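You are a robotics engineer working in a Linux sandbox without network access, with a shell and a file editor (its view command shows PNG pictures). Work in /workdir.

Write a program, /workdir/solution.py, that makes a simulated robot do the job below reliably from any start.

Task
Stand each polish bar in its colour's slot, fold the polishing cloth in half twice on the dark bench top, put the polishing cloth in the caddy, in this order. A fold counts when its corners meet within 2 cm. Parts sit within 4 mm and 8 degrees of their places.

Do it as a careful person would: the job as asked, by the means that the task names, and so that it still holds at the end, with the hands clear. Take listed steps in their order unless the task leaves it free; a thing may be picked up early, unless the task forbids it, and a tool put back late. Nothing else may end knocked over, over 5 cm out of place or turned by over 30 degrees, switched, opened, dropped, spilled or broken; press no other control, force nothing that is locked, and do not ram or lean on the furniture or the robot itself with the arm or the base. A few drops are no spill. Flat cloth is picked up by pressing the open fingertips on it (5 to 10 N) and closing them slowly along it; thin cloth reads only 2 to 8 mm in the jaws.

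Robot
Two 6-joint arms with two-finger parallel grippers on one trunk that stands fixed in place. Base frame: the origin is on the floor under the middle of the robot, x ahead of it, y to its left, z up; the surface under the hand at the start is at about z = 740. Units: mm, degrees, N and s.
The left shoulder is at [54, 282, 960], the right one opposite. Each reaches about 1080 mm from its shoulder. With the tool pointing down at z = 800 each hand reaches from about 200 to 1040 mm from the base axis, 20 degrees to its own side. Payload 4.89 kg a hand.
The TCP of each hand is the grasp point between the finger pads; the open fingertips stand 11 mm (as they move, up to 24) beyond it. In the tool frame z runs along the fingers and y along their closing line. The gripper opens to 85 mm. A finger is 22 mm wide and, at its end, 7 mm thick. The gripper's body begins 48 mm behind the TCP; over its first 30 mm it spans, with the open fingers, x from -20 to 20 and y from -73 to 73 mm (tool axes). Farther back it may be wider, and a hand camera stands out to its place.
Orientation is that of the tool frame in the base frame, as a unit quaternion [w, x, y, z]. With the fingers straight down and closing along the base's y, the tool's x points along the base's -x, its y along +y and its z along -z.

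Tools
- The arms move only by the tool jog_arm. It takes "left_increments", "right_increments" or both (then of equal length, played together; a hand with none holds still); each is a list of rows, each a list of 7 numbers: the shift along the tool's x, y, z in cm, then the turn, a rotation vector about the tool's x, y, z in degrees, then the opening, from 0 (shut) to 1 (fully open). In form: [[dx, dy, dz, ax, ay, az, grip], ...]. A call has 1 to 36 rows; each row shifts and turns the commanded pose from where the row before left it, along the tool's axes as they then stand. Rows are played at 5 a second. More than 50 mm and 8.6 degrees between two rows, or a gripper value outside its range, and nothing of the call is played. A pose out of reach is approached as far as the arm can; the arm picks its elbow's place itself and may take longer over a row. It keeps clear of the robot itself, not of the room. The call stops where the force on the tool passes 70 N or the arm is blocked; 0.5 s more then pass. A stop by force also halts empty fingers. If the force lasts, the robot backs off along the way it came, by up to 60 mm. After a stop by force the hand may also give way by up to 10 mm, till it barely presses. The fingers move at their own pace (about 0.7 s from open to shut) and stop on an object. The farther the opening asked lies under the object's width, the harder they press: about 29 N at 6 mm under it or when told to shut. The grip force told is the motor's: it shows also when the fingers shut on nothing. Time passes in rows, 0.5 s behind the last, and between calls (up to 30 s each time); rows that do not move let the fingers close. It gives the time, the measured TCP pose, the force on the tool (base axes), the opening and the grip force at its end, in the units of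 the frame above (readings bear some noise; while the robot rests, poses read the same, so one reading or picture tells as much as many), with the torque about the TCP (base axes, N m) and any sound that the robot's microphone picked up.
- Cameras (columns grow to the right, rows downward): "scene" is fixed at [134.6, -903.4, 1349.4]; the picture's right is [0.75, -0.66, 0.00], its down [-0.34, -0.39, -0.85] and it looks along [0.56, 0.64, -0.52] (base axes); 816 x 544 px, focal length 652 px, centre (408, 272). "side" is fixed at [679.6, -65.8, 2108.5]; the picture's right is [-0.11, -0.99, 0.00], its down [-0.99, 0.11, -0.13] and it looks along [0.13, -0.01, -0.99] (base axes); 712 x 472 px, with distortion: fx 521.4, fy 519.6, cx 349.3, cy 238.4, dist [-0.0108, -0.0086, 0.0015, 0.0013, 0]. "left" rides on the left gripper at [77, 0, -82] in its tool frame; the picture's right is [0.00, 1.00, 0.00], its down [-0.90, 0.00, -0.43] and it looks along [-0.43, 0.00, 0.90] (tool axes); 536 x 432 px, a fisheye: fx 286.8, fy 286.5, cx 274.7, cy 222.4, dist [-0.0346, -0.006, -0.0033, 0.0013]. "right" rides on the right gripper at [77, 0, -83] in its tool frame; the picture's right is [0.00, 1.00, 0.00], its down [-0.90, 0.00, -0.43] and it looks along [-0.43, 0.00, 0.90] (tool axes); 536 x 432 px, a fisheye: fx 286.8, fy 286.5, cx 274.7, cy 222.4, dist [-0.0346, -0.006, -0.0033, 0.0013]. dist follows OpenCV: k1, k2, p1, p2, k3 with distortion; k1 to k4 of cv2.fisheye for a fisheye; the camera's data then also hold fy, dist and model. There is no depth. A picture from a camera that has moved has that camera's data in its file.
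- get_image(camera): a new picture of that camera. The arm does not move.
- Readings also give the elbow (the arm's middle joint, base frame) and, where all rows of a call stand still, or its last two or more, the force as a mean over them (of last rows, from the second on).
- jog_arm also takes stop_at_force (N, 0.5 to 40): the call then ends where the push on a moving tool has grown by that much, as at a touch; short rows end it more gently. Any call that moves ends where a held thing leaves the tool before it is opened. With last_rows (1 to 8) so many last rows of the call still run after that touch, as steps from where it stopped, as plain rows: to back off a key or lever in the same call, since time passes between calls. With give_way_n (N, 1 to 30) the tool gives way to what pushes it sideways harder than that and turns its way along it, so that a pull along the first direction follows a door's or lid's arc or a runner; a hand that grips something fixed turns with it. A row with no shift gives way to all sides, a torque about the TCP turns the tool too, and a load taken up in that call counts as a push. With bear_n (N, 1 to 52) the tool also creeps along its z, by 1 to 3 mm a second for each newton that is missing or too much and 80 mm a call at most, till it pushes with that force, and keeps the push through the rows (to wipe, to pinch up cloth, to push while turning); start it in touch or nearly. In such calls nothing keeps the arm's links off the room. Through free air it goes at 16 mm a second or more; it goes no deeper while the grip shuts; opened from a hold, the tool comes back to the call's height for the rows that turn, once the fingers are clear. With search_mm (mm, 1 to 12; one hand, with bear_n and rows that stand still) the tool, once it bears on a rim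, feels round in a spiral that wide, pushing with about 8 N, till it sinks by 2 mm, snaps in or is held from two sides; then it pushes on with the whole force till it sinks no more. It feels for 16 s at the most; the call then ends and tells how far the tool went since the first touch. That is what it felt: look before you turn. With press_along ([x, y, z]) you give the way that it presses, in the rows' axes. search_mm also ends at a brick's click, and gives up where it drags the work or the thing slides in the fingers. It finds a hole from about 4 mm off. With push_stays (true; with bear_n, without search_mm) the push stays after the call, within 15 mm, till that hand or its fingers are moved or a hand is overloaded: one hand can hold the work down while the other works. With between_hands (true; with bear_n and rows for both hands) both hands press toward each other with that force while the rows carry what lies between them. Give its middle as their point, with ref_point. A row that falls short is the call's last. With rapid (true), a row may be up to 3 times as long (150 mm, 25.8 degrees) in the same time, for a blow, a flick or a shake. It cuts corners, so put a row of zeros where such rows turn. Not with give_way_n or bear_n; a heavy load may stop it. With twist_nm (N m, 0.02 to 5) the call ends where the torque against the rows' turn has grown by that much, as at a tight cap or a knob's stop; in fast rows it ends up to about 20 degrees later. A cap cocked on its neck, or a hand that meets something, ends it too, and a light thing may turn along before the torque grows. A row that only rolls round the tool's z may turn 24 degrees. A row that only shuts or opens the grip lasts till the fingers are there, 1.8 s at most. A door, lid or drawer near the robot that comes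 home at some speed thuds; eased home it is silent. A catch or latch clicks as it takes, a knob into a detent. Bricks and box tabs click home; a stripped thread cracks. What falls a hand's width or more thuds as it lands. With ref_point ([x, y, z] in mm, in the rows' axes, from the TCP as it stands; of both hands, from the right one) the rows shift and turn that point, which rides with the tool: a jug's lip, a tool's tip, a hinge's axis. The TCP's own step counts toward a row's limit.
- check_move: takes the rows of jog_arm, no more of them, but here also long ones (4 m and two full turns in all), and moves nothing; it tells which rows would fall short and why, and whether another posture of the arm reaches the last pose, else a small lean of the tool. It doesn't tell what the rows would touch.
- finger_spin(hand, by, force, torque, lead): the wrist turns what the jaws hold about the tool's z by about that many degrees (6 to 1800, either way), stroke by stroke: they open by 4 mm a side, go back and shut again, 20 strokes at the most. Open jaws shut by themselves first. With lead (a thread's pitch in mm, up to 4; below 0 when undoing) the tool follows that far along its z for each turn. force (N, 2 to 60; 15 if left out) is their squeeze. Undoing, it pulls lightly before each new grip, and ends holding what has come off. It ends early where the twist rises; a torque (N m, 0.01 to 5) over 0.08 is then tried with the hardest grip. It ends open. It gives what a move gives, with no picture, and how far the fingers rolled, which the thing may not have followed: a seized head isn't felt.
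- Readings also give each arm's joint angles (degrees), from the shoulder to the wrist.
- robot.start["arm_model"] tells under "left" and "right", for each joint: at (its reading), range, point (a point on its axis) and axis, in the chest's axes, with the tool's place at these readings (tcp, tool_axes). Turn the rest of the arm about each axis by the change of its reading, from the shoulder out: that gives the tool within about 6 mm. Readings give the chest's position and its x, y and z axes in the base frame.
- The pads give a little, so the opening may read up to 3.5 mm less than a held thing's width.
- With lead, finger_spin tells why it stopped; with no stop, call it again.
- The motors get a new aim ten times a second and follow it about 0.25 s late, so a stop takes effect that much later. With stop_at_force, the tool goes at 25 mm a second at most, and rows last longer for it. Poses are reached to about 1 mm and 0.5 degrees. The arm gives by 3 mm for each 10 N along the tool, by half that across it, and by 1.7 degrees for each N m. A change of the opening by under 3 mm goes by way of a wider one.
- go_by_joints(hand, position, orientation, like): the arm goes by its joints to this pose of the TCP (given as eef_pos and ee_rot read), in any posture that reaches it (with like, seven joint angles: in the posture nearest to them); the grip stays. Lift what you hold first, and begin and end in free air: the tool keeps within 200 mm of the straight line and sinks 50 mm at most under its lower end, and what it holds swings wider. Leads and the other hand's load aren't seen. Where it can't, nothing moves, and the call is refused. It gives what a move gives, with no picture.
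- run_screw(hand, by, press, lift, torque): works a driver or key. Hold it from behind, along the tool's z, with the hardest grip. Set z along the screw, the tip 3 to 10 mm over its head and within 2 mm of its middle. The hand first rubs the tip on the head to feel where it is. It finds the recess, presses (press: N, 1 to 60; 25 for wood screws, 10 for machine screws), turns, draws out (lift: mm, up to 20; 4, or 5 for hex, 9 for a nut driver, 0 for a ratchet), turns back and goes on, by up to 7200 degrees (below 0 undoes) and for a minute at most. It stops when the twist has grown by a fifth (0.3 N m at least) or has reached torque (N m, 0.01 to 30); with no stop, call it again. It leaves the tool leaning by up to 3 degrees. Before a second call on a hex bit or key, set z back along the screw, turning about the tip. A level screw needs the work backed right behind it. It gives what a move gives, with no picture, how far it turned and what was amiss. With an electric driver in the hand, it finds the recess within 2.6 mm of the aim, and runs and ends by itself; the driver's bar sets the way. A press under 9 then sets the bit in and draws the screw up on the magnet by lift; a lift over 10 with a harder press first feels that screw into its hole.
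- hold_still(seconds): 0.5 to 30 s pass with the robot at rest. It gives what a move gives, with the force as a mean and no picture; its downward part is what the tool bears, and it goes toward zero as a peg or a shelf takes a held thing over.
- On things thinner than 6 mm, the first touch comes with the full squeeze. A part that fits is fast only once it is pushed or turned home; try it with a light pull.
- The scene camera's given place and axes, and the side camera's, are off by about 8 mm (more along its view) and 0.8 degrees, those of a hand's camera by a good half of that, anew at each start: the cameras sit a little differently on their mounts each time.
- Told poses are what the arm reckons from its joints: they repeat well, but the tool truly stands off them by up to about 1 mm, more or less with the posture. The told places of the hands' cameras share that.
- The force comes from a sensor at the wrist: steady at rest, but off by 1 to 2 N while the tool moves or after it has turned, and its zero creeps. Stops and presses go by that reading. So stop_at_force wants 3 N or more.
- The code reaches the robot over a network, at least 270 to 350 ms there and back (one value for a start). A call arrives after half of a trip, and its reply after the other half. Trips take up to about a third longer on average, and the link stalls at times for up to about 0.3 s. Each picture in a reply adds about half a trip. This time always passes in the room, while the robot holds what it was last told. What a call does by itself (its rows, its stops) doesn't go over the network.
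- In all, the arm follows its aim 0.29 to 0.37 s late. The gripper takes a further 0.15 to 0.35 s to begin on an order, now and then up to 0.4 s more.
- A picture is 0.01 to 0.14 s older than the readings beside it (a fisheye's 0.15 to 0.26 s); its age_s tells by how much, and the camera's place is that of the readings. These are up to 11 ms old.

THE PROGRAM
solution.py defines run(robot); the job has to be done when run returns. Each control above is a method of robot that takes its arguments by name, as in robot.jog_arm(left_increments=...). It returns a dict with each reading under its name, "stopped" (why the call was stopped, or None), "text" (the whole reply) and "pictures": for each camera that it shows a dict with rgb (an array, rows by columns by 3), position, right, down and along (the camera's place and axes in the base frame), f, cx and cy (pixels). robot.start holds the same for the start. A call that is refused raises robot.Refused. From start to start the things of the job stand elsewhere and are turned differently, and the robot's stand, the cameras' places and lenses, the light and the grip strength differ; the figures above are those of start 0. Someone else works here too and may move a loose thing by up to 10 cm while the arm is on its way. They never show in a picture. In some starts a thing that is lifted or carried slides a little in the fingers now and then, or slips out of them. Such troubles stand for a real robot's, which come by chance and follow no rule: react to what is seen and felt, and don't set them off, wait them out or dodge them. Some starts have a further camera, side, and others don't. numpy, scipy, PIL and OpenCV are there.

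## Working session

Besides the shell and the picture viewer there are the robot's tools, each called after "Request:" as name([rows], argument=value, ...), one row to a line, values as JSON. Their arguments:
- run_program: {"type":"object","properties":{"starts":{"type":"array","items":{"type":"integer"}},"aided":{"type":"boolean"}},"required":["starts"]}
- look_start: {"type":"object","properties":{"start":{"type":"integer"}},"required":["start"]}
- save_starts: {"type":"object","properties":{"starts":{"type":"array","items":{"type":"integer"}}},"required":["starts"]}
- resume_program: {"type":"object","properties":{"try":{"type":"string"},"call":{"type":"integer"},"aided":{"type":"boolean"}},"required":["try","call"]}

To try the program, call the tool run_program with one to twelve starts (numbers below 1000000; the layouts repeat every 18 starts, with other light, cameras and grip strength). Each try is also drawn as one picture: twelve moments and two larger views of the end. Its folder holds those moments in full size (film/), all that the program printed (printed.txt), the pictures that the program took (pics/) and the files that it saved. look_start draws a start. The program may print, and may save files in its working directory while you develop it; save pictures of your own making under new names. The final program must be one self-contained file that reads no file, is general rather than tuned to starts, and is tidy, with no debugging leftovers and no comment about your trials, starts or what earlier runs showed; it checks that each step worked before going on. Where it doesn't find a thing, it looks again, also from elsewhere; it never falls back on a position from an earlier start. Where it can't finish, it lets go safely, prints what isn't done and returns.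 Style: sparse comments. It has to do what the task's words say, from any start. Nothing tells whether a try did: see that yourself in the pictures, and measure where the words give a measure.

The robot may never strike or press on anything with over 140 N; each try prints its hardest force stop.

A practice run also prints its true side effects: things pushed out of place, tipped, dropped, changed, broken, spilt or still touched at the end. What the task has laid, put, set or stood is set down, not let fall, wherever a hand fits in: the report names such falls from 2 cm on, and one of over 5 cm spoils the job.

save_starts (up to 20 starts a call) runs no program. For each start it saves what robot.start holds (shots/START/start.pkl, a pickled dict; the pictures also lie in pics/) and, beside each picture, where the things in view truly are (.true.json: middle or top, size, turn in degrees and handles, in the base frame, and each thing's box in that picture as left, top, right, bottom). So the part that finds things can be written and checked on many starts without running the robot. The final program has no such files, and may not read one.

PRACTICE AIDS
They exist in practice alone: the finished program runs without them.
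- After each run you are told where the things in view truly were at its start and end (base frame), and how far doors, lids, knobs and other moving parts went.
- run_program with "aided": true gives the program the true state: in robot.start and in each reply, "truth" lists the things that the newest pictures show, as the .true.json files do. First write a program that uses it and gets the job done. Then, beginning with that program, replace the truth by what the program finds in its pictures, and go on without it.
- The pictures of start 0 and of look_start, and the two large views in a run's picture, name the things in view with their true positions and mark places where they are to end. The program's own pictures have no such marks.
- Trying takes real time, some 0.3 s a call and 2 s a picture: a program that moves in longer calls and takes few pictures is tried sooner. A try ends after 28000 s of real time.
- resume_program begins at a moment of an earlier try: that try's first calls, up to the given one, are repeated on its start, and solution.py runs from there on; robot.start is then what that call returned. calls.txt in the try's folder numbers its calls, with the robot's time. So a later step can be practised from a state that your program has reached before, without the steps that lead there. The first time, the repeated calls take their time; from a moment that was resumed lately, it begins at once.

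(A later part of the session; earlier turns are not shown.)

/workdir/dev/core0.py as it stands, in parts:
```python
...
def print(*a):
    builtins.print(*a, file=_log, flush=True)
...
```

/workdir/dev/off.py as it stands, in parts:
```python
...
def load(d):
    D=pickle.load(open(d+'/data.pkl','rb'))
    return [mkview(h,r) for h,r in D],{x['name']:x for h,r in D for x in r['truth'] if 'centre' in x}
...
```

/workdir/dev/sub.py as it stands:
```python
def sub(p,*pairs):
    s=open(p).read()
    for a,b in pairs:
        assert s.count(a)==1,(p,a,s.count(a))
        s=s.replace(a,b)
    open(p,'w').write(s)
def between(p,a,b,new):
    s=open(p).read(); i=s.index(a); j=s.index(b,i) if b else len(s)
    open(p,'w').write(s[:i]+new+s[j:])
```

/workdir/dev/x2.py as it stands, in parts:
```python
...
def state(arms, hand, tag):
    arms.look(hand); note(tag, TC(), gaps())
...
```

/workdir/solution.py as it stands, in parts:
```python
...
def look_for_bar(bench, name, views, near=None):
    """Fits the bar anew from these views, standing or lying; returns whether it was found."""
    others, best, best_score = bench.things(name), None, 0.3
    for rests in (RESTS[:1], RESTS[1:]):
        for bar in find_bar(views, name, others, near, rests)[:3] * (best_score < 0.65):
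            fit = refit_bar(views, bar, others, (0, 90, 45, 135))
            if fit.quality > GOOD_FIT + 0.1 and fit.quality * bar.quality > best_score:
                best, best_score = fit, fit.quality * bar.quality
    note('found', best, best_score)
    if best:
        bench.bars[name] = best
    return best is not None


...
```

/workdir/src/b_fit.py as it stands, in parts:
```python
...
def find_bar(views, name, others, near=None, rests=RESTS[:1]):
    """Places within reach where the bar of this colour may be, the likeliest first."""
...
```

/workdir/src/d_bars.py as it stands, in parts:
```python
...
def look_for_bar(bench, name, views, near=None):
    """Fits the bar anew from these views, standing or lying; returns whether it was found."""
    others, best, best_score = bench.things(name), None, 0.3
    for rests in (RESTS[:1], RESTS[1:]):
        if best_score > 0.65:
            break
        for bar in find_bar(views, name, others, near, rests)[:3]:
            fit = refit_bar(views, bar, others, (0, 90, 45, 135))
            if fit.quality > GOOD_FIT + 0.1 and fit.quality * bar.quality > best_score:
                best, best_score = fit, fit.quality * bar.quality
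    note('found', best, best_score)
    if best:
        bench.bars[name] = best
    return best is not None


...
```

```bash
cd /workdir; python - <<'EOF'
exec(open('dev/sub.py').read())
sub('src/d_bars.py',
('''        for bar in find_bar(views, name, others, near, rests)[:3] * (best_score < 0.65):
''','''        if best_score > 0.65:
            break
        for bar in find_bar(views, name, others, near, rests)[:3]:
'''))
EOF
for s in 11 14; do echo "== $s"; grep -v "^\[[0-9]*\] t=" runs/019_start$s/log.txt | grep -v "] look" | sed -n '/OPEN/,$p' | grep -v "shape\|press\|caddy" | sed 's/\.0,/,/g; s/\.0\]/]/g; s/, /,/g' | cut -c1-220; done; for s in 8 10 13; do echo "== $s"; grep -v "^\[[0-9]*\] t=" runs/019_start$s/log.txt | grep -v "] look" | grep -B12 Traceback | cut -c1-200; done; python -c "
import pickle
for s in (13,12,8): print(pickle.load(open(f'runs/019_start{s}/state.pkl','rb'))['slots'])"; python dev/sheet.py runs/019_start13 3 1.1 6 9 15
```

```text
== 11
   # OPEN 210 [[594,178,741],[878,237,748],[802,-78,751],[672,-146,741]]
   # front [[594.3,174.6],[669.8,-145.8]] [0.7,3] [[594,178,741],[878,237,748],[802,-78,751],[672,-146,741]]
   # front [[577.8,197.3],[576.4,-131]] [0.8,3] [[584,199,730],[872,196,748],[727,-92,751],[582,-131,739]]
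   # INTOOL left 0 [15.3,-3.5,6.7] 1 [85,117.3,263.3] w 9.50
   # INTOOL right 3 [17.1,0.2,9.5] 2 [12.2,-60.8,144.8] w 1.50
   # offsets [[12,-19.6],[14.3,19.2]]
   # ends [[612.7,218.4],[614.8,-112.7]] [2.8,1.6] 328.26 331.10 [[779,215,872],[616,219,745],[616,-114,741],[780,-114,869]]
   # INTOOL left 0 [14.6,-0.1,6.9] 1 [20,-10.4,15.5] w 1.50
   # INTOOL right 3 [17.3,-0.2,9.1] 2 [19.6,15.8,13.8] w 1.50
   # CHECK [148.5,336.5] [149,328.3] 0.98 01:3 02:329 03:330 12:332 13:333 23:5 [[611,215,744],[610,218,743],[616,-114,741],[620,-115,744]]
   # FOLD1 244
   # front [[594.5,70.5],[592.7,-75.6]] [1.7,3.9] [[924,75,744],[927,77,742],[594,71,741],[593,67,745]]
   # front [[573,72.3],[572.1,-76.8]] [2.1,3.8] [[911,73,744],[913,75,742],[578,72,735],[576,68,740]]
   # INTOOL left 3 [9.9,0.5,2.8] 2 [14.1,-0,3.1] w 2.50
   # INTOOL right 3 [-125.4,-0.5,40.1] 2 [-128.9,-0,42.5] w 3.20
   # offsets [[17,-19.2],[17.1,19.5]]
   # ends [[621.2,90.9],[602.6,-52]] [2.2,6.2] 149.04 144.10 [[624,93,741],[625,93,743],[794,74,889],[795,70,888]]
   # INTOOL left 3 [9.1,0.1,3.5] 2 [13.4,-0.1,3.8] w 2.50
   # INTOOL right 3 [-120.3,-10.8,55.3] 2 [-123.8,-10.5,57.7] w 3.20
   # CHECK [149.5,171.4] [149,168.2] 0.95 01:2 02:8 03:11 12:6 13:9 23:5 [[623,93,741],[622,92,742],[616,93,744],[615,90,748]]
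   # FOLD2 283 True
   # front [[621.3,92.8],[602.1,-54.2]] [2,8.6] [[623,93,741],[622,92,742],[616,93,744],[615,90,748]]
   # front [[572.9,95.3],[571.4,-56.2]] [1.9,9.1] [[579,94,737],[578,93,738],[572,94,738],[571,90,743]]
   # INTOOL right 3 [-69.4,8,1] 1 [-72.4,11.8,9.4] w 4.00
   # way 89.76 9.99
   # INTOOL right 3 [-67.9,8.7,2.3] 1 [-69.9,15.7,12.3] w 4.00
   # INTOOL right 3 [-59.7,-31.5,4.6] 1 [-71.5,-7.2,7.5] w 4.00
   # IN TRAY [[894,-394,760],[892,-396,759],[894,-405,752],[881,-423,749]] 01:3 02:14 03:34 12:12 13:31 23:22
== 14
   # OPEN 178 [[585,148,744],[646,-143,744],[929,-102,767],[922,165,741]]
   # front [[586.3,149.6],[641.6,-142.2]] [1.9,5.4] [[585,148,744],[646,-143,744],[929,-102,767],[922,165,741]]
   # front [[572.9,179.5],[578,-114.2]] [1.2,3.6] [[577,179,738],[583,-116,741],[915,-111,742],[913,166,741]]
   # front [[577,180.7],[578.8,-112.7]] [0.5,3.2] [[579,180,738],[583,-115,742],[915,-111,742],[913,166,741]]
   # INTOOL left 0 [13.7,0.6,4.3] 1 [-269.8,-2.3,85.9] w 2.00
   # INTOOL right 1 [18.2,0.3,8] 0 [-268.3,-0.6,78.3] w 1.50
   # offsets [[12.8,-19],[11.1,19.4]]
   # ends [[601.9,181.6],[595.8,-111.9]] [5.7,6.9] 293.40 293.59 [[795,182,887],[794,-113,882],[605,-110,748],[607,178,743]]
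   # INTOOL left 3 [15.5,-11.4,18.7] 0 [13.9,-0.3,4.8] w 1.50
   # INTOOL right 2 [15.2,11,18.4] 1 [17.8,0.1,8.5] w 1.50
   # CHECK [170.8,298.6] [164,293.4] 0.97 01:294 02:291 03:10 12:4 13:292 23:289 [[598,180,746],[596,-114,746],[598,-111,744],[607,178,741]]
   # FOLD1 220
   # front [[611.8,85.9],[609.7,-81.4]] [5,3.1] [[906,87,745],[611,83,746],[612,81,744],[904,78,741]]
   # front [[577,87.7],[571.3,-81.4]] [2.9,1.2] [[871,87,745],[576,85,744],[578,82,742],[870,78,741]]
   # INTOOL left 2 [9.8,-0.7,5.8] 1 [11.1,0.3,2.7] w 2.50
   # INTOOL right 2 [-144,-0.7,46] 1 [-146.6,-1.6,44] w 2.80
   # offsets [[12.8,-19],[18.6,19.5]]
   # ends [[630.4,86.6],[620.1,-82.1]] [2.7,2.7] 169.21 169.07 [[630,85,741],[776,81,874],[776,79,873],[634,80,743]]
   # INTOOL left 2 [9.8,0.2,6.4] 3 [9.6,-14.5,17.1] w 2.50
   # INTOOL right 3 [-138.3,10.9,61] 2 [-143.8,-3.8,51.8] w 2.80
   # CHECK [148.8,170.2] [149.3,169.2] 0.97 01:8 02:7 03:7 12:3 13:9 23:7 [[625,86,741],[621,85,748],[622,83,746],[627,80,743]]
   # FOLD2 259 True
   # front [[623.7,88],[614.9,-82.5]] [3.8,5.3] [[625,86,741],[621,85,748],[622,83,746],[627,80,743]]
   # front [[575.5,89],[572.1,-81.9]] [3.1,3.1] [[581,87,733],[573,86,747],[575,84,744],[581,81,740]]
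   # INTOOL right 3 [-77.4,10.8,12] 2 [-80.3,8.8,4.4] w 4.00
   # way -89.84 10.00
   # INTOOL right 1 [-0.6,-40.4,54.5] 3 [-47.1,47.4,21.6] w 4.00
   # INTOOL right 1 [8.8,-24,37.6] 0 [-54.3,44.6,14.1] w 4.50
   # IN TRAY [[876,-224,749],[808,-298,759],[893,-242,751],[890,-253,749]] 01:101 02:25 03:32 12:102 13:94 23:12
== 8
   # hold red[676.0, -123.5, 863.8] yaw179.9 q0.94 E[0.0, 0.5, -0.2],-0.1,tilt0 [0.5, 0.1, 0.1]
   # hold red[675.7, -123.6, 864.0] yaw179.9 q0.92 E[-0.3, 0.4, -0.0],-0.1,tilt0 [0.7, 0.1, -0.1]
   # caddy wood[784.1, -211.7, 758.0] yaw179.8 q0.76 E[-0.9, 0.3, 0.0],-0.2,tilt0 wood[785.2, -211.6, 758.0] yaw179.9 q0.74 E[0.2, 0.4, 0.0],-0.1,tilt0
   # short 13.09 12.95
   # in slot red[676.3, -122.9, 783.3] yaw179.8 q0.91 E[0.3, 1.1, -1.7],1.8,tilt0
   # caddy wood[783.9, -212.3, 758.0] yaw179.7 q0.96 E[-1.1, -0.3, 0.0],-0.3,tilt0 wood[784.1, -211.7, 758.0] yaw179.8 q0.76 E[-0.9, 0.3, 0.0],-0.2,tilt0
   # in slot black[675.3, -301.5, 780.7] yaw179.7 q0.96 E[1.3, -2.5, -4.3],-0.3,tilt0
   # in slot brown[675.1, -265.7, 782.2] yaw179.7 q0.77 E[0.1, -1.7, -2.8],-0.3,tilt0
   # in slot white[674.2, -228.5, 787.8] yaw179.7 q1.00 E[-0.8, -0.5, 2.8],-0.3,tilt0
   # in slot green[672.2, -194.5, 795.7] yaw179.7 q0.94 E[-2.8, -1.5, 10.7],-0.3,tilt0
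   # in slot blue[675.9, -158.6, 784.3] yaw179.7 q0.77 E[-0.1, 0.4, -0.7],-0.3,tilt180
   # in slot red[675.1, -124.2, 787.0] yaw179.7 q0.96 E[-0.9, -0.2, 2.0],1.7,tilt0
   # Traceback (most recent call last):
== 10
   # hold black[1004.0, -285.0, 868.1] yaw179.9 q0.96 E[1.0, -1.0, 1.1],-0.1,tilt0 [0.1, -0.9, -1.4]
   # hold black[1004.4, -284.9, 867.9] yaw179.8 q1.00 E[1.4, -0.9, 0.9],-0.2,tilt0 [-0.2, -0.9, -1.0]
   # caddy wood[894.7, -371.5, 758.0] yaw0.0 q0.96 E[0.7, -1.5, 0.0],0.0,tilt0 wood[894.7, -371.2, 758.0] yaw0.0 q0.88 E[0.7, -1.2, 0.0],0.0,tilt0
   # short 0.93 -3
   # in slot black[1001.6, -283.7, 790.7] yaw0.0 q0.85 E[-2.4, -0.7, 5.7],0.0,tilt0
   # ===== brown
   # refit brown[748.7, 44.6, 777.5] yaw48.5 q0.88 E[0.7, -0.4, 0.5],0.5,tilt0 brown[748.0, 44.8, 777.5] yaw48.5 q0.98 E[-0.0, -0.2, 0.5],0.5,tilt0
   # hold brown[1003.7, -320.3, 867.4] yaw-0.2 q1.00 E[0.7, -0.3, 1.4],-0.2,tilt0 [-1.0, -0.2, 0.1]
   # hold brown[1004.5, -320.3, 866.9] yaw-0.2 q0.98 E[1.5, -0.3, 0.9],-0.2,tilt0 [-1.6, -0.2, 0.7]
   # caddy wood[894.7, -371.5, 758.0] yaw0.1 q1.00 E[0.7, -1.5, 0.0],0.1,tilt0 wood[894.7, -371.5, 758.0] yaw0.0 q0.96 E[0.7, -1.5, 0.0],0.0,tilt0
   # short 12.83 13.10
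   # in slot brown[1007.3, -318.8, 779.0] yaw0.1 q0.80 E[4.3, -0.8, -6.0],-0.9,tilt0
   # Traceback (most recent call last):
== 13
   # short -0.28 -3
   # in slot black[953.3, -508.3, 783.9] yaw0.0 q0.94 E[1.3, -1.3, -1.1],0.0,tilt0
   # ===== brown
   # refit brown[662.5, 200.0, 777.5] yaw90.4 q0.99 E[0.5, -1.0, 0.5],0.4,tilt0 brown[661.2, 199.8, 777.5] yaw90.9 q0.98 E[-0.8, -1.2, 0.5],0.9,tilt0
   # hold brown[954.6, -369.9, 865.6] yaw0.1 q0.92 E[0.6, -0.9, -0.4],0.1,tilt0 [-2.0, -0.5, 0.2]
   # hold brown[953.5, -369.7, 866.5] yaw0.1 q0.88 E[-0.5, -0.7, 0.5],0.1,tilt0 [-1.0, -0.3, -0.9]
   # caddy wood[843.6, -420.7, 758.0] yaw-0.2 q0.86 E[0.6, -0.7, 0.0],-0.2,tilt0 wood[843.9, -421.2, 758.0] yaw0.0 q0.95 E[0.9, -1.2, 0.0],0.0,tilt0
   # short 0.29 -3
   # in slot brown[952.3, -367.7, 785.9] yaw-0.2 q0.75 E[0.3, 0.3, 0.9],-0.2,tilt0
   # ===== white
   # refit white[1022.7, -464.5, 777.5] yaw91.4 q0.33 E[362.7, 55.5, 0.5],57.4,tilt0 white[1029.2, -456.7, 777.5] yaw126.1 q0.42 E[369.2, 63.3, 0.5],-87.9,tilt0
   # found None 0.30
   # Traceback (most recent call last):
{'black': np.float64(-87.5), 'brown': np.float64(52.5), 'white': np.float64(-52.5), 'green': np.float64(17.5), 'blue': np.float64(-17.5), 'red': np.float64(87.5)}
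{'black': np.float64(87.5), 'brown': np.float64(52.5), 'white': np.float64(17.5), 'green': np.float64(-17.5), 'blue': np.float64(-52.5), 'red': np.float64(-87.5)}
{'black': np.float64(87.5), 'brown': np.float64(52.5), 'white': np.float64(17.5), 'green': np.float64(-17.5), 'blue': np.float64(-52.5), 'red': np.float64(-87.5)}
```

View /workdir/dev/t.png

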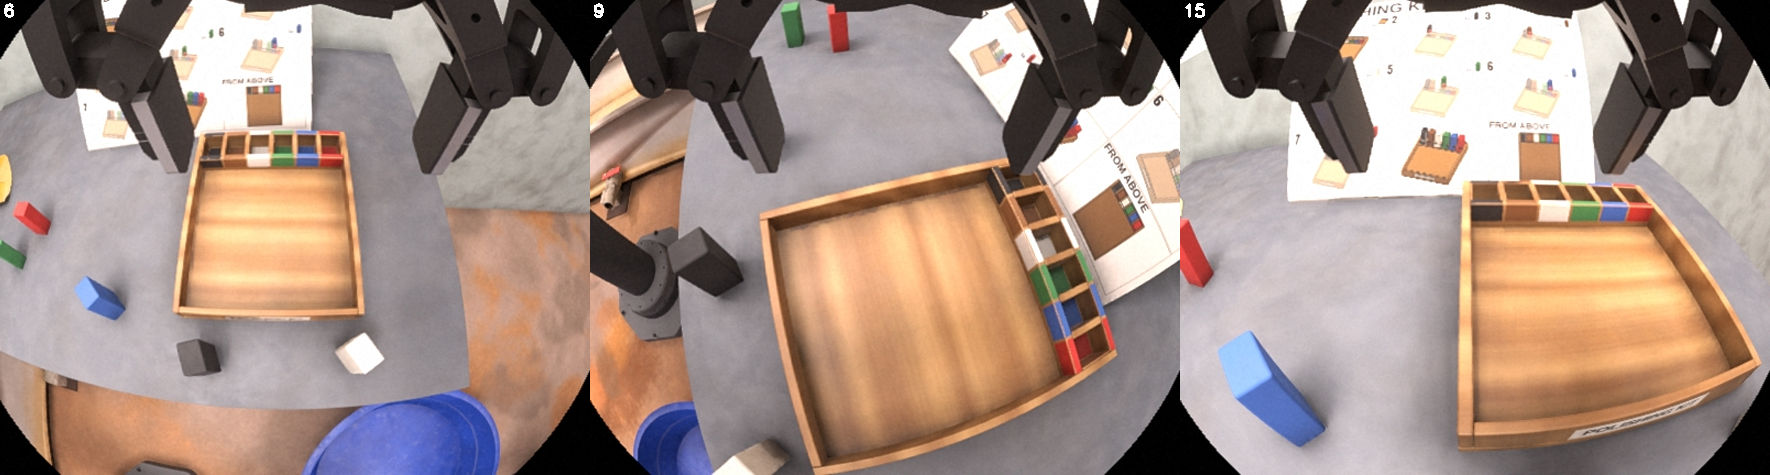

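```bash
cd /workdir; ls; ls src dev runs | head -120; wc -l src/*.py; cat src/a_geom.py
```

```text
dev
pics
runs
shots
solution.py
src
src_v1
src_v2
src_v3
src_v4
start0
dev:
build.sh
cam.py
core0.py
e1.py
e2.py
e3.py
e4.py
harness.py
m0.png
m1.png
m1.py
m2.png
m2.py
m3.py
m4.py
m5.py
m6.py
mock.py
mont.py
off.py
rk.py
shapes.py
sheet.py
sub.py
sum.py
sum2.py
t.png
t1.py
t10.py
t11.py
t12.py
t13.py
t14.py
t15.py
t16.py
t17.py
t18.py
t19.py
t2.py
t20.py
t3.py
t4.py
t5.py
t6.py
t7.py
t8.py
t9.py
tile.py
x1.py
x2.py
x3.py
x4.py

runs:
003_start1
004_start1
004_start19
005_start1
005_start19
005_start37
005_start55
005_start73
005_start91
006_start0
006_start12
006_start16
006_start17
006_start3
006_start6
006_start7
006_start8
007_start0
007_start3
007_start4
007_start5
007_start7
007_start8
008_start0
008_start3
008_start4
008_start5
008_start7
008_start8
009_start0
009_start12
009_start16
009_start5
009_start7
009_start8
010_start0
010_start10
010_start12
010_start16
010_start3
010_start5
010_start7
010_start8
011_start16
012_start0
012_start1
012_start10
012_start11
012_start2
012_start3
012_start4
012_start5
012_start6
012_start7
012_start8
012_start9
013_start0
013_start1
013_start10
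013_start11
013_start12
013_start16
013_start2
013_start3
013_start4
  207 src/a_geom.py
  282 src/b_fit.py
  128 src/c_arms.py
  412 src/d_bars.py
   88 src/e_shape.py
  333 src/f_cloth.py
 1450 total
"""Pack the polishing kit: bars into their slots, cloth spread, folded twice and laid in the caddy."""
import itertools

import cv2
import numpy as np
from scipy import ndimage
from scipy.optimize import least_squares, linear_sum_assignment
from scipy.spatial.transform import Rotation

HANDS = ("left", "right")
UP = np.array([0.0, 0.0, 1.0])
BENCH = 740.0

COLOURS = ("black", "brown", "white", "green", "blue", "red")
TONES = {  # log(red / green), log(blue / green) and their spreads
    "black": (0.05, -0.03, 0.12, 0.12), "brown": (0.38, -0.36, 0.09, 0.15), "white": (0.03, -0.07, 0.11, 0.14),
    "green": (-0.48, -0.45, 0.24, 0.24), "blue": (-0.31, 0.42, 0.2, 0.26), "red": (1.02, -0.1, 0.42, 0.24),
    "wood": (0.29, -0.42, 0.16, 0.22), "bench": (0.0, 0.0, 0.08, 0.1),
}

BAR, BAR_ROUNDING = np.array([36.0, 26.0, 75.0]), 2.5
CADDY = np.array([274.0, 224.0, 36.0])  # its x points to the row of slots
CADDY_FLOOR = 8.0
TRAY_X, TRAY = -23.0, np.array([212.0, 208.0])
SLOT_X, SLOT = 109.5, np.array([39.0, 29.0])
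SLOT_YS = 35.0 * np.arange(2.5, -3, -1)


class Failure(Exception):
    pass


# ---------------------------------------------------------------- geometry

def unit(v):
    v = np.asarray(v, float)
    return v / np.maximum(np.linalg.norm(v, axis=-1, keepdims=True), 1e-9)


def heading(degrees):
    a = np.radians(degrees)
    return np.array([np.cos(a), np.sin(a), 0.0])


def bearing(v):
    return float(np.degrees(np.arctan2(v[1], v[0])))


def wrap(degrees, period=360.0):
    return (degrees + period / 2) % period - period / 2


def dist(a, b):
    return float(np.linalg.norm(np.asarray(a, float) - b))


def at(xy, z):
    return np.array([xy[0], xy[1], z], float)


def turn(vector):
    return Rotation.from_rotvec(vector, degrees=True).as_matrix()


def rotvec(R):
    return Rotation.from_matrix(R).as_rotvec(degrees=True)


def tool(yaw=0.0, lean=0.0, roll=0.0):
    """Fingers down, the camera looking along heading yaw; lean swings them toward it, roll to its left."""
    return turn(yaw * UP) @ turn([roll, 0, 0]) @ turn([0, -lean, 0]) @ np.diag([-1.0, 1.0, -1.0])


def tip_length(width):
    return float(np.interp(width, [0, 20, 42, 60, 85], [24, 23.6, 21.6, 18.5, 11]))


def box_points(xs, ys, zs):
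    return np.array(list(itertools.product(xs, ys, zs)), float)


# ---------------------------------------------------------------- pictures

class View:
    """A picture of a hand camera with the tool pose at which it was taken."""

    def __init__(self, hand, picture, tcp, axes, width, error):
        self.hand, self.tcp, self.axes, self.width = hand, tcp, axes, width
        self.rgb = np.ascontiguousarray(picture["rgb"], np.uint8)
        self.focal = np.array([picture["f"], picture.get("fy", picture["f"])])
        self.centre = np.array([picture["cx"], picture["cy"]])
        self.fisheye = picture.get("model") == "fisheye"
        self.k = np.array(picture.get("dist", np.zeros(5)), float)
        frame = np.column_stack([picture["right"], picture["down"], picture["along"]])
        self.told = np.array(picture["position"], float), Rotation.from_matrix(frame).as_matrix()
        self.correct(error)
        self.colour = cv2.GaussianBlur(self.rgb.astype(np.float32), (0, 0), 0.7)
        self.tones = self._tones()
        self._maps = {}

    def corrected(self, error):
        position, frame = self.told
        return position + frame @ error[:3], frame @ turn(error[3:])

    def correct(self, error):
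        self.position, self.frame = self.corrected(error)
        self.clear = self._clear_mask()

    def _radius(self, theta):
        t = theta * theta
        return theta * (1 + t * (self.k[0] + t * (self.k[1] + t * (self.k[2] + t * self.k[3]))))

    def project(self, points, pose=None):
        position, frame = pose or (self.position, self.frame)
        c = (np.asarray(points, float) - position) @ frame
        r = np.maximum(np.hypot(c[..., 0], c[..., 1]), 1e-9)
        theta = np.minimum(np.arctan2(r, c[..., 2]), 1.5)
        radius = self._radius(theta) if self.fisheye else np.tan(theta)
        return self.centre + self.focal * c[..., :2] * (radius / r)[..., None]

    def local_rays(self, pixels):
        m = (np.asarray(pixels, float) - self.centre) / self.focal
        r = np.maximum(np.hypot(m[..., 0], m[..., 1]), 1e-9)
        theta = r.copy() if self.fisheye else np.arctan(r)
        for _ in range(8 * self.fisheye):
            theta += r - self._radius(theta)
        return np.concatenate([m * (np.sin(theta) / r)[..., None], np.cos(theta)[..., None]], -1)

    def rays(self, pixels):
        return self.local_rays(pixels) @ self.frame.T

    def on_level(self, pixels, z):
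        d = self.rays(pixels)
        return self.position + d * ((z - self.position[2]) / np.minimum(d[..., 2], -1e-3))[..., None]

    def outline(self, points):
        """Pixel outline of the convex hull of the points."""
        a, b = np.triu_indices(len(points), 1)
        t = np.linspace(0, 1, 5)[:, None, None]
        pixels = self.project(points[a] * t + points[b] * (1 - t)).reshape(-1, 2)
        return cv2.convexHull(np.round(pixels).astype(np.int32))

    def _clear_mask(self):
        clear = np.zeros(self.rgb.shape[:2], np.uint8)
        cv2.circle(clear, self.centre.astype(int).tolist(), int(0.99 * self.focal[0]), 1, -1)
        w, tip = self.width / 2, tip_length(self.width)
        parts = [box_points((-38, 32), (-40, 40), (-70, -52))]
        for s in (-1, 1):
            parts.append(box_points((-13, 13), (s * (w - 1), s * (w + 16)), (tip + 1.5, tip - 42)))
            parts.append(np.vstack([box_points((-19, 19), (s * w, s * (w + 33)), (tip - 30, tip - 50)),
                                    box_points((-22, 22), (s * 8, s * 76), (-62, -72))]))
        for part in parts:
            cv2.fillConvexPoly(clear, self.outline(self.tcp + part @ self.axes.T), 0)
        return clear

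    def _tones(self):
        """Red and blue against green, and lightness, as logarithms relative to the bench top."""
        log = np.log(self.colour + 4)
        pixels = self.project(Plan((660, -560), (1020, 560), 8).points(BENCH))
        seen = self.sample(log, pixels)[self.sees(pixels)]
        seen = seen[(np.ptp(seen, axis=1) < 0.25) & (seen.mean(1) > 4.0)]
        log -= np.median(seen, 0) if len(seen) > 20 else np.float32(4.95)
        return np.dstack([log[..., 0] - log[..., 1], log[..., 2] - log[..., 1], log.mean(2)])

    def likeness(self, name):
        """How much each pixel looks like the named colour, from 0 to 1."""
        if name not in self._maps:
            red, blue, light = np.moveaxis(self.tones, -1, 0)
            if name == "cloth":
                value = np.clip((-blue - np.maximum(1.5 * red, -3 * red)) / 0.36, 0, 1) * (light > -1.3)
            else:
                r, b, r_spread, b_spread = TONES[name]
                value = np.exp(-0.5 * (((red - r) / r_spread) ** 2 + ((blue - b) / b_spread) ** 2) ** 2)
            if name == "black":
                value *= np.clip((-light - 0.15) / 0.35, 0, 1)
            elif name == "white":
                value *= np.clip((light - 1.5 * blue - 0.08) / 0.22, 0, 1)
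            self._maps[name] = value.astype(np.float32)
        return self._maps[name]

    def sample(self, image, pixels):
        flat = np.asarray(pixels, np.float32).reshape(-1, 2)
        padded = np.pad(flat, ((0, 1024 - len(flat) % 1024), (0, 0))).reshape(-1, 1024, 2)
        values = cv2.remap(image, padded, None, cv2.INTER_LINEAR, borderValue=0)
        values = values.reshape(-1, *image.shape[2:])[:len(flat)]
        return values.reshape(*np.shape(pixels)[:-1], *image.shape[2:])

    def sees(self, pixels):
        return self.sample(self.clear * 255, pixels) > 250


class Plan:
    """A raster over the bench as seen from above: rows run along x, columns along y."""

    def __init__(self, low, high, step):
        self.low, self.step = np.array(low, float), step
        self.xy = np.stack(np.meshgrid(*(np.arange(a, b, step) for a, b in zip(low, high)), indexing="ij"), -1)
        self.shape = self.xy.shape[:2]

    def points(self, z):
        return np.concatenate([self.xy, np.full((*self.shape, 1), z)], -1)

    def place(self, col_row):
        return self.low + np.asarray(col_row, float)[..., ::-1] * self.step

    def cell(self, xy):
        return ((np.asarray(xy, float)[..., :2] - self.low) / self.step)[..., ::-1]
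```

```bash
cd /workdir; cat src/b_fit.py
```

```text
# ---------------------------------------------------------------- rigid things

class Box:
    """A rigid thing with the edges by which it is fitted to pictures."""

    def __init__(self, name, size, centre, axes, spacing, rounding=0.0):
        self.name, self.size, self.centre, self.axes = name, size, np.array(centre, float), axes
        self.rounding, self.quality, self.frame = rounding, 0.0, np.eye(3)
        self.edges = []
        for k in range(3):
            i, j = (k + 1) % 3, (k + 2) % 3
            for a, b in itertools.product((-1, 1), repeat=2):
                n, m = a * np.eye(3)[i], b * np.eye(3)[j]
                self.add_edge((n + m) * size / 2, np.eye(3)[k] * size, spacing, n, m)

    def add_edge(self, middle, span, spacing, face, other_face):
        count = max(int(np.linalg.norm(span) / spacing), 3)
        for t in (np.arange(count) + 0.5) / count - 0.5:
            self.edges.append([middle + 0.88 * t * span, unit(span), face, other_face])

    @property
    def yaw(self):
        return bearing(self.axes[:, 0])

    def world(self, local):
        return self.centre + np.asarray(local, float) @ self.axes.T

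    def local(self, points):
        return (np.asarray(points, float) - self.centre) @ self.axes

    def corners(self):
        return self.world(box_points(*[(-s / 2, s / 2) for s in self.size]))

    def gap(self, points):
        return np.linalg.norm(np.maximum(np.abs(self.local(points)) - self.size / 2, 0), axis=-1)

    def hides(self, eye, points):
        start, half = self.local(eye), self.size / 2 + 1.0
        run = self.local(points) - start
        run[np.abs(run) < 1e-6] = 1e-6
        t0, t1 = (-half - start) / run, (half - start) / run
        enter, leave = np.minimum(t0, t1).max(-1), np.maximum(t0, t1).min(-1)
        return (enter < leave) & (enter < 0.985) & (leave > 0)

    def moved(self, change):
        return self.centre + self.frame @ change[:3], turn(self.frame @ change[3:]) @ self.axes


def make_bar(name, centre, axes):
    return Box(name, BAR, centre, axes, 3.5, BAR_ROUNDING)


def make_caddy(xy, yaw):
    caddy = Box("wood", CADDY, at(xy, BENCH + CADDY[2] / 2), turn(yaw * UP), 9)
    openings = [((TRAY_X, 0), TRAY, 12)] + [((SLOT_X, y), SLOT, 6) for y in SLOT_YS]
    for middle, size, spacing in openings:
        for k, side in itertools.product((0, 1), (-1, 1)):
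            offset = np.eye(3)[k] * side * size[k] / 2
            caddy.add_edge(at(middle, CADDY[2] / 2) + offset, np.eye(3)[1 - k] * size[1 - k], spacing, UP, UP)
    return caddy


def visible_edges(view, box, others, outline_only=False):
    """Points on the box's edges that the view shows: (model points, pixels, outward normals, on outline)."""
    local, along, face, other_face = np.moveaxis(np.array(box.edges), 1, 0)
    sight = unit(box.local(view.position) - local)
    facing = np.stack([(sight * face).sum(1), (sight * other_face).sum(1)])
    outline = (facing.max(0) > 0.08) & (facing.min(0) < -0.03)
    keep = outline.copy() if outline_only else outline | (facing.min(0) > 0.12)
    bulge = unit(face * np.abs(facing[1])[:, None] + other_face * np.abs(facing[0])[:, None])
    local = local + box.rounding * (bulge - face - other_face)
    points = box.world(local)
    pixels = view.project(points)
    normal = unit(view.project(box.world(local + along)) - pixels)[:, ::-1] * [1, -1]
    inward = view.project(box.world(local - face - other_face)) - pixels
    normal *= np.where((inward * normal).sum(1) > 0, -1, 1)[:, None]
    keep &= view.sees(pixels) & (np.linalg.norm(points - view.position, axis=1) < 620)
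    for other in others:
        if other is not box and not (other.name == "wood" and lies_in_tray(box, other)):
            keep &= ~other.hides(view.position, points)
    return local[keep], pixels[keep], normal[keep], outline[keep]


def edge_marks(view, box, others, reach, by_likeness):
    """Where the picture shows the box's edges: (model points, picture normals, offsets, found, on outline)."""
    edges = visible_edges(view, box, others, by_likeness)
    steps = np.arange(-reach - 1.5, reach + 1.6, 0.5)
    line = edges[1][:, None] + edges[2][:, None] * steps[:, None]
    keep = view.sees(line).all(1)
    local, pixels, normal, outline, line = (part[keep] for part in (*edges, line))
    if by_likeness:
        profile = view.sample(view.likeness(box.name), line)
        strength, floor = profile[:, :-4] - profile[:, 4:], 0.15
    else:
        profile = view.sample(view.colour, line)
        strength, floor = np.linalg.norm(profile[:, :-2] - profile[:, 2:], axis=-1)[:, 1:-1], 4.0
    steps = steps[2:-2]
    best = (strength * np.exp(-0.5 * (steps / (1.2 * reach)) ** 2))[:, 1:-1].argmax(1) + 1
    before, peak, after = (strength[np.arange(len(best)), best + d] for d in (-1, 0, 1))
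    shift = np.clip(0.5 * (after - before) / np.maximum(2 * peak - before - after, 1e-6), -1, 1)
    found = (peak > floor) & (np.abs(shift) < 1)
    return local, normal, (pixels * normal).sum(1) + steps[best] + 0.5 * shift, found, outline


def snap(view, box, others, changes):
    """Applies that one of the changes which lays the box's edges best on the picture's."""
    local, _, normal, _ = visible_edges(view, box, others)
    if len(local):
        poses = [box.moved(change) for change in changes]
        pixels = view.project([centre + local @ axes.T for centre, axes in poses])
        step = view.sample(view.colour, pixels + 1.5 * normal) - view.sample(view.colour, pixels - 1.5 * normal)
        score = (np.minimum(np.linalg.norm(step, axis=-1), 35) * view.sees(pixels)).mean(1)
        box.centre, box.axes = poses[score.argmax()]


def lies_in_tray(box, caddy):
    return bool((np.abs(caddy.local(box.centre)[:2] - (TRAY_X, 0)) < TRAY / 2).all())


STANDING = np.array([30, 30, 0, 0, 0, 30.0])
LOOSE = np.array([15, 15, 15, 15, 15, 15.0])
ROUGH = ((10, True), (5, True), (2.5, False), (1.5, False))
FINE = ((3, False), (1.5, False))


def fit_boxes(views, boxes, others=(), stages=ROUGH, freedom=STANDING, errors=None):
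    """Moves the boxes onto their edges in the views; with errors, also corrects the cameras' mounts."""
    free = np.flatnonzero(freedom)
    spread = np.concatenate([np.tile([5, 5, 5, 0.5, 0.5, 0.5], 2 * (errors is not None)), np.tile(freedom[free], len(boxes))])
    first = 12 * (errors is not None)
    for reach, by_likeness in stages:
        marks = []
        for view in views:
            parts = [edge_marks(view, box, [*boxes, *others], reach, by_likeness) for box in boxes]
            owner = np.concatenate([np.full(p[3].sum(), k) for k, p in enumerate(parts)])
            marks.append((view, owner, *(np.concatenate([p[i][p[3]] for p in parts]) for i in range(3))))

        def poses(x):
            changes = np.zeros((len(boxes), 6))
            changes[:, free] = x[first:].reshape(len(boxes), -1)
            return [box.moved(change) for box, change in zip(boxes, changes)]

        def residuals(x):
            centres, axes = map(np.array, zip(*poses(x)))
            out = [0.3 * x / spread]
            for view, owner, local, normal, offset in marks:
                pose = view.corrected(x[:12].reshape(2, 6)[HANDS.index(view.hand)]) if first else None
                points = centres[owner] + np.einsum("nij,nj->ni", axes[owner], local)
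                out.append((view.project(points, pose) * normal).sum(1) - offset)
            return np.concatenate(out)

        x = np.zeros(len(spread))
        if first:
            x[:12] = np.concatenate([errors[hand] for hand in HANDS])
        x = least_squares(residuals, x, loss="cauchy", f_scale=0.3 * reach, max_nfev=12, x_scale=spread, ftol=1e-4).x
        for box, pose in zip(boxes, poses(x)):
            box.centre, box.axes = pose
        if first:
            errors.update(zip(HANDS, x[:12].reshape(2, 6)))
            for view in views:
                view.correct(errors[view.hand])
    for box in boxes:
        box.quality = fit_quality(views, box, [*boxes, *others])


def fit_quality(views, box, others):
    """Share of the visible outline that lies on an edge, times how well the colour inside agrees."""
    hits, inside = [], []
    for view in views:
        local, normal, offset, found, outline = edge_marks(view, box, others, 2.5, False)
        if outline.any():
            miss = np.abs((view.project(box.world(local)) * normal).sum(1) - offset)
            hits.append((found & (miss < 1.3))[outline])
            inset = local[outline] - 4 * np.sign(local[outline]) * (np.abs(local[outline]) > box.size / 2 - 2.5)
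            inside.append(view.sample(view.likeness(box.name), view.project(box.world(inset))))
    if sum(map(len, hits)) < 12:
        return 0.0
    return float(np.concatenate(hits).mean() * min(1, np.concatenate(inside).mean() / 0.55))


def agreement(views, name, points, others=()):
    """Mean likeness over the views of points shaped (..., samples, 3); nearer views count more."""
    total, weights = 0.0, 0.0
    for view in views:
        pixels = view.project(points)
        weight = view.sees(pixels) * np.minimum(1, (300 / np.linalg.norm(points - view.position, axis=-1)) ** 3)
        for other in others:
            weight = weight * ~other.hides(view.position, points)
        total = total + (weight * view.sample(view.likeness(name), pixels)).sum(-1)
        weights = weights + weight.sum(-1)
    return total / (weights + 0.08 * points.shape[-2])


def within_cloth(views, points, others=()):
    """Whether every view of a point shows cloth there."""
    seen, inside = np.zeros(points.shape[:-1], int), np.ones(points.shape[:-1], bool)
    for view in views:
        pixels = view.project(points)
        sees = view.sees(pixels)
        for other in others:
            sees &= ~other.hides(view.position, points)
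        seen += sees
        inside &= ~sees | (view.sample(view.likeness("cloth"), pixels) > 0.5)
    return inside & (seen > 0)


def peaks(score, count, radius):
    tops = np.argwhere((score == ndimage.maximum_filter(score, radius)) & (score > 0.12))
    return sorted(map(tuple, tops), key=lambda cell: -score[cell])[:count]


RESTS = (np.eye(3), turn([0, 90, 0]), turn([90, 0, 0]))


def find_bar(views, name, others, near=None, rests=RESTS[:1]):
    """Places within reach where the bar of this colour may be, the likeliest first."""
    plan = Plan((570, -720), (1150, 680), 6) if near is None else Plan(near[:2] - 150, near[:2] + 150, 5)
    caddy = next((box for box in others if box.name == "wood"), None)
    bars = [box for box in others if box is not caddy]
    results = []
    for rest in rests:
        height = np.abs(rest[2]) @ BAR
        levels = BENCH + height * np.array([0.95, 0.8, 0.55, 0.3])
        score = agreement(views, name, np.stack([plan.points(z) for z in levels], -2))
        score -= ndimage.uniform_filter(score, int(130 / plan.step))
        score *= np.min([np.linalg.norm(plan.xy - shoulder[:2], axis=-1) for shoulder in SHOULDER.values()], 0) < REACH
        for cell in peaks(score, 3, int(40 / plan.step)):
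            bar = make_bar(name, at(plan.xy[cell], BENCH + height / 2), rest)
            if caddy and caddy.gap(at(bar.centre, BENCH + 10)) == 0:
                bar.centre[2] += CADDY_FLOOR
            shifts = box_points(np.arange(-16, 17, 4), np.arange(-16, 17, 4), [0]) * (1 if rest is RESTS[0] else 1.5)
            inner = box_points(*[np.linspace(3 - s / 2, s / 2 - 3, 3) for s in BAR]) @ rest.T
            turns = np.array([turn(a * UP) for a in range(0, 180, 12)])
            points = bar.centre + shifts[:, None, None] + np.einsum("aij,nj->ani", turns, inner)
            fits = ndimage.uniform_filter1d(agreement(views, name, points), 2, axis=1, mode="wrap")
            i, a = np.unravel_index(fits.argmax(), fits.shape)
            bar.centre, bar.axes = bar.centre + shifts[i], turns[a] @ rest
            if all(dist(bar.centre, other.centre) > 20 for other in bars):
                bar.quality = fits.max()
                results.append((bar, fits.max() * score[cell]))
    return [bar for bar, _ in sorted(results, key=lambda r: -r[1])]


def find_caddy(views):
    """The caddy and the colours of its slots, in the order of SLOT_YS."""
    plan = Plan((520, -800), (1300, 760), 6)
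    wood = agreement(views, "wood", plan.points(BENCH + 22)[..., None, :]).astype(np.float32)
    bench = agreement(views, "bench", plan.points(BENCH + 22)[..., None, :]).astype(np.float32)
    grid = (np.indices((65, 65)).transpose(1, 2, 0) - 32) * plan.step
    best = (-np.inf, None, None)
    for yaw in range(0, 180, 5):
        beyond = (np.abs(grid @ turn(yaw * UP)[:2, :2]) - CADDY[:2] / 2).max(-1)
        inner, ring = (beyond < 0).astype(np.float32), ((beyond > 8) & (beyond < 30)).astype(np.float32)
        score = cv2.filter2D(wood - bench, -1, inner / inner.sum()) + cv2.filter2D(bench - wood, -1, ring / ring.sum())
        best = max(best, (score.max(), yaw, np.unravel_index(score.argmax(), score.shape)), key=lambda b: b[0])
    if best[0] < 0.7:
        return None
    choices = [make_caddy(plan.xy[best[2]], best[1] + flip) for flip in (0, 180)]
    fit_boxes(views, choices[:1], stages=ROUGH[:2])
    choices[1].centre, choices[1].axes = choices[0].moved(np.array([0, 0, 0, 0, 0, 180.0]))
    band = box_points(np.arange(80, 137, 4), np.arange(-104, 105, 4), [12])
    return max(choices, key=lambda c: sum(agreement(views, name, c.world(band)) for name in ("green", "blue", "red")))


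def slot_colours(views, caddy):
    marks = box_points((86.5, 133), (-9, 0, 9), [CADDY[2] / 2])
    points = caddy.world(marks + np.outer(SLOT_YS, [0, 1, 0])[:, None])
    votes = np.array([agreement(views, name, points) for name in COLOURS])
    names, slots = linear_sum_assignment(-votes)
    return {COLOURS[n]: SLOT_YS[s] for n, s in zip(names, slots)}


def refit_bar(views, bar, others, turns=(0, 30, 60, 90, 120, 150)):
    """The best of several fits that begin at different turns."""
    fits = [make_bar(bar.name, bar.centre, turn(a * UP) @ bar.axes) for a in turns]
    for fit in fits:
        fit_boxes(views, [fit], others)
        if fit.quality > 0.9:
            break
    return max(fits, key=lambda fit: fit.quality)
```

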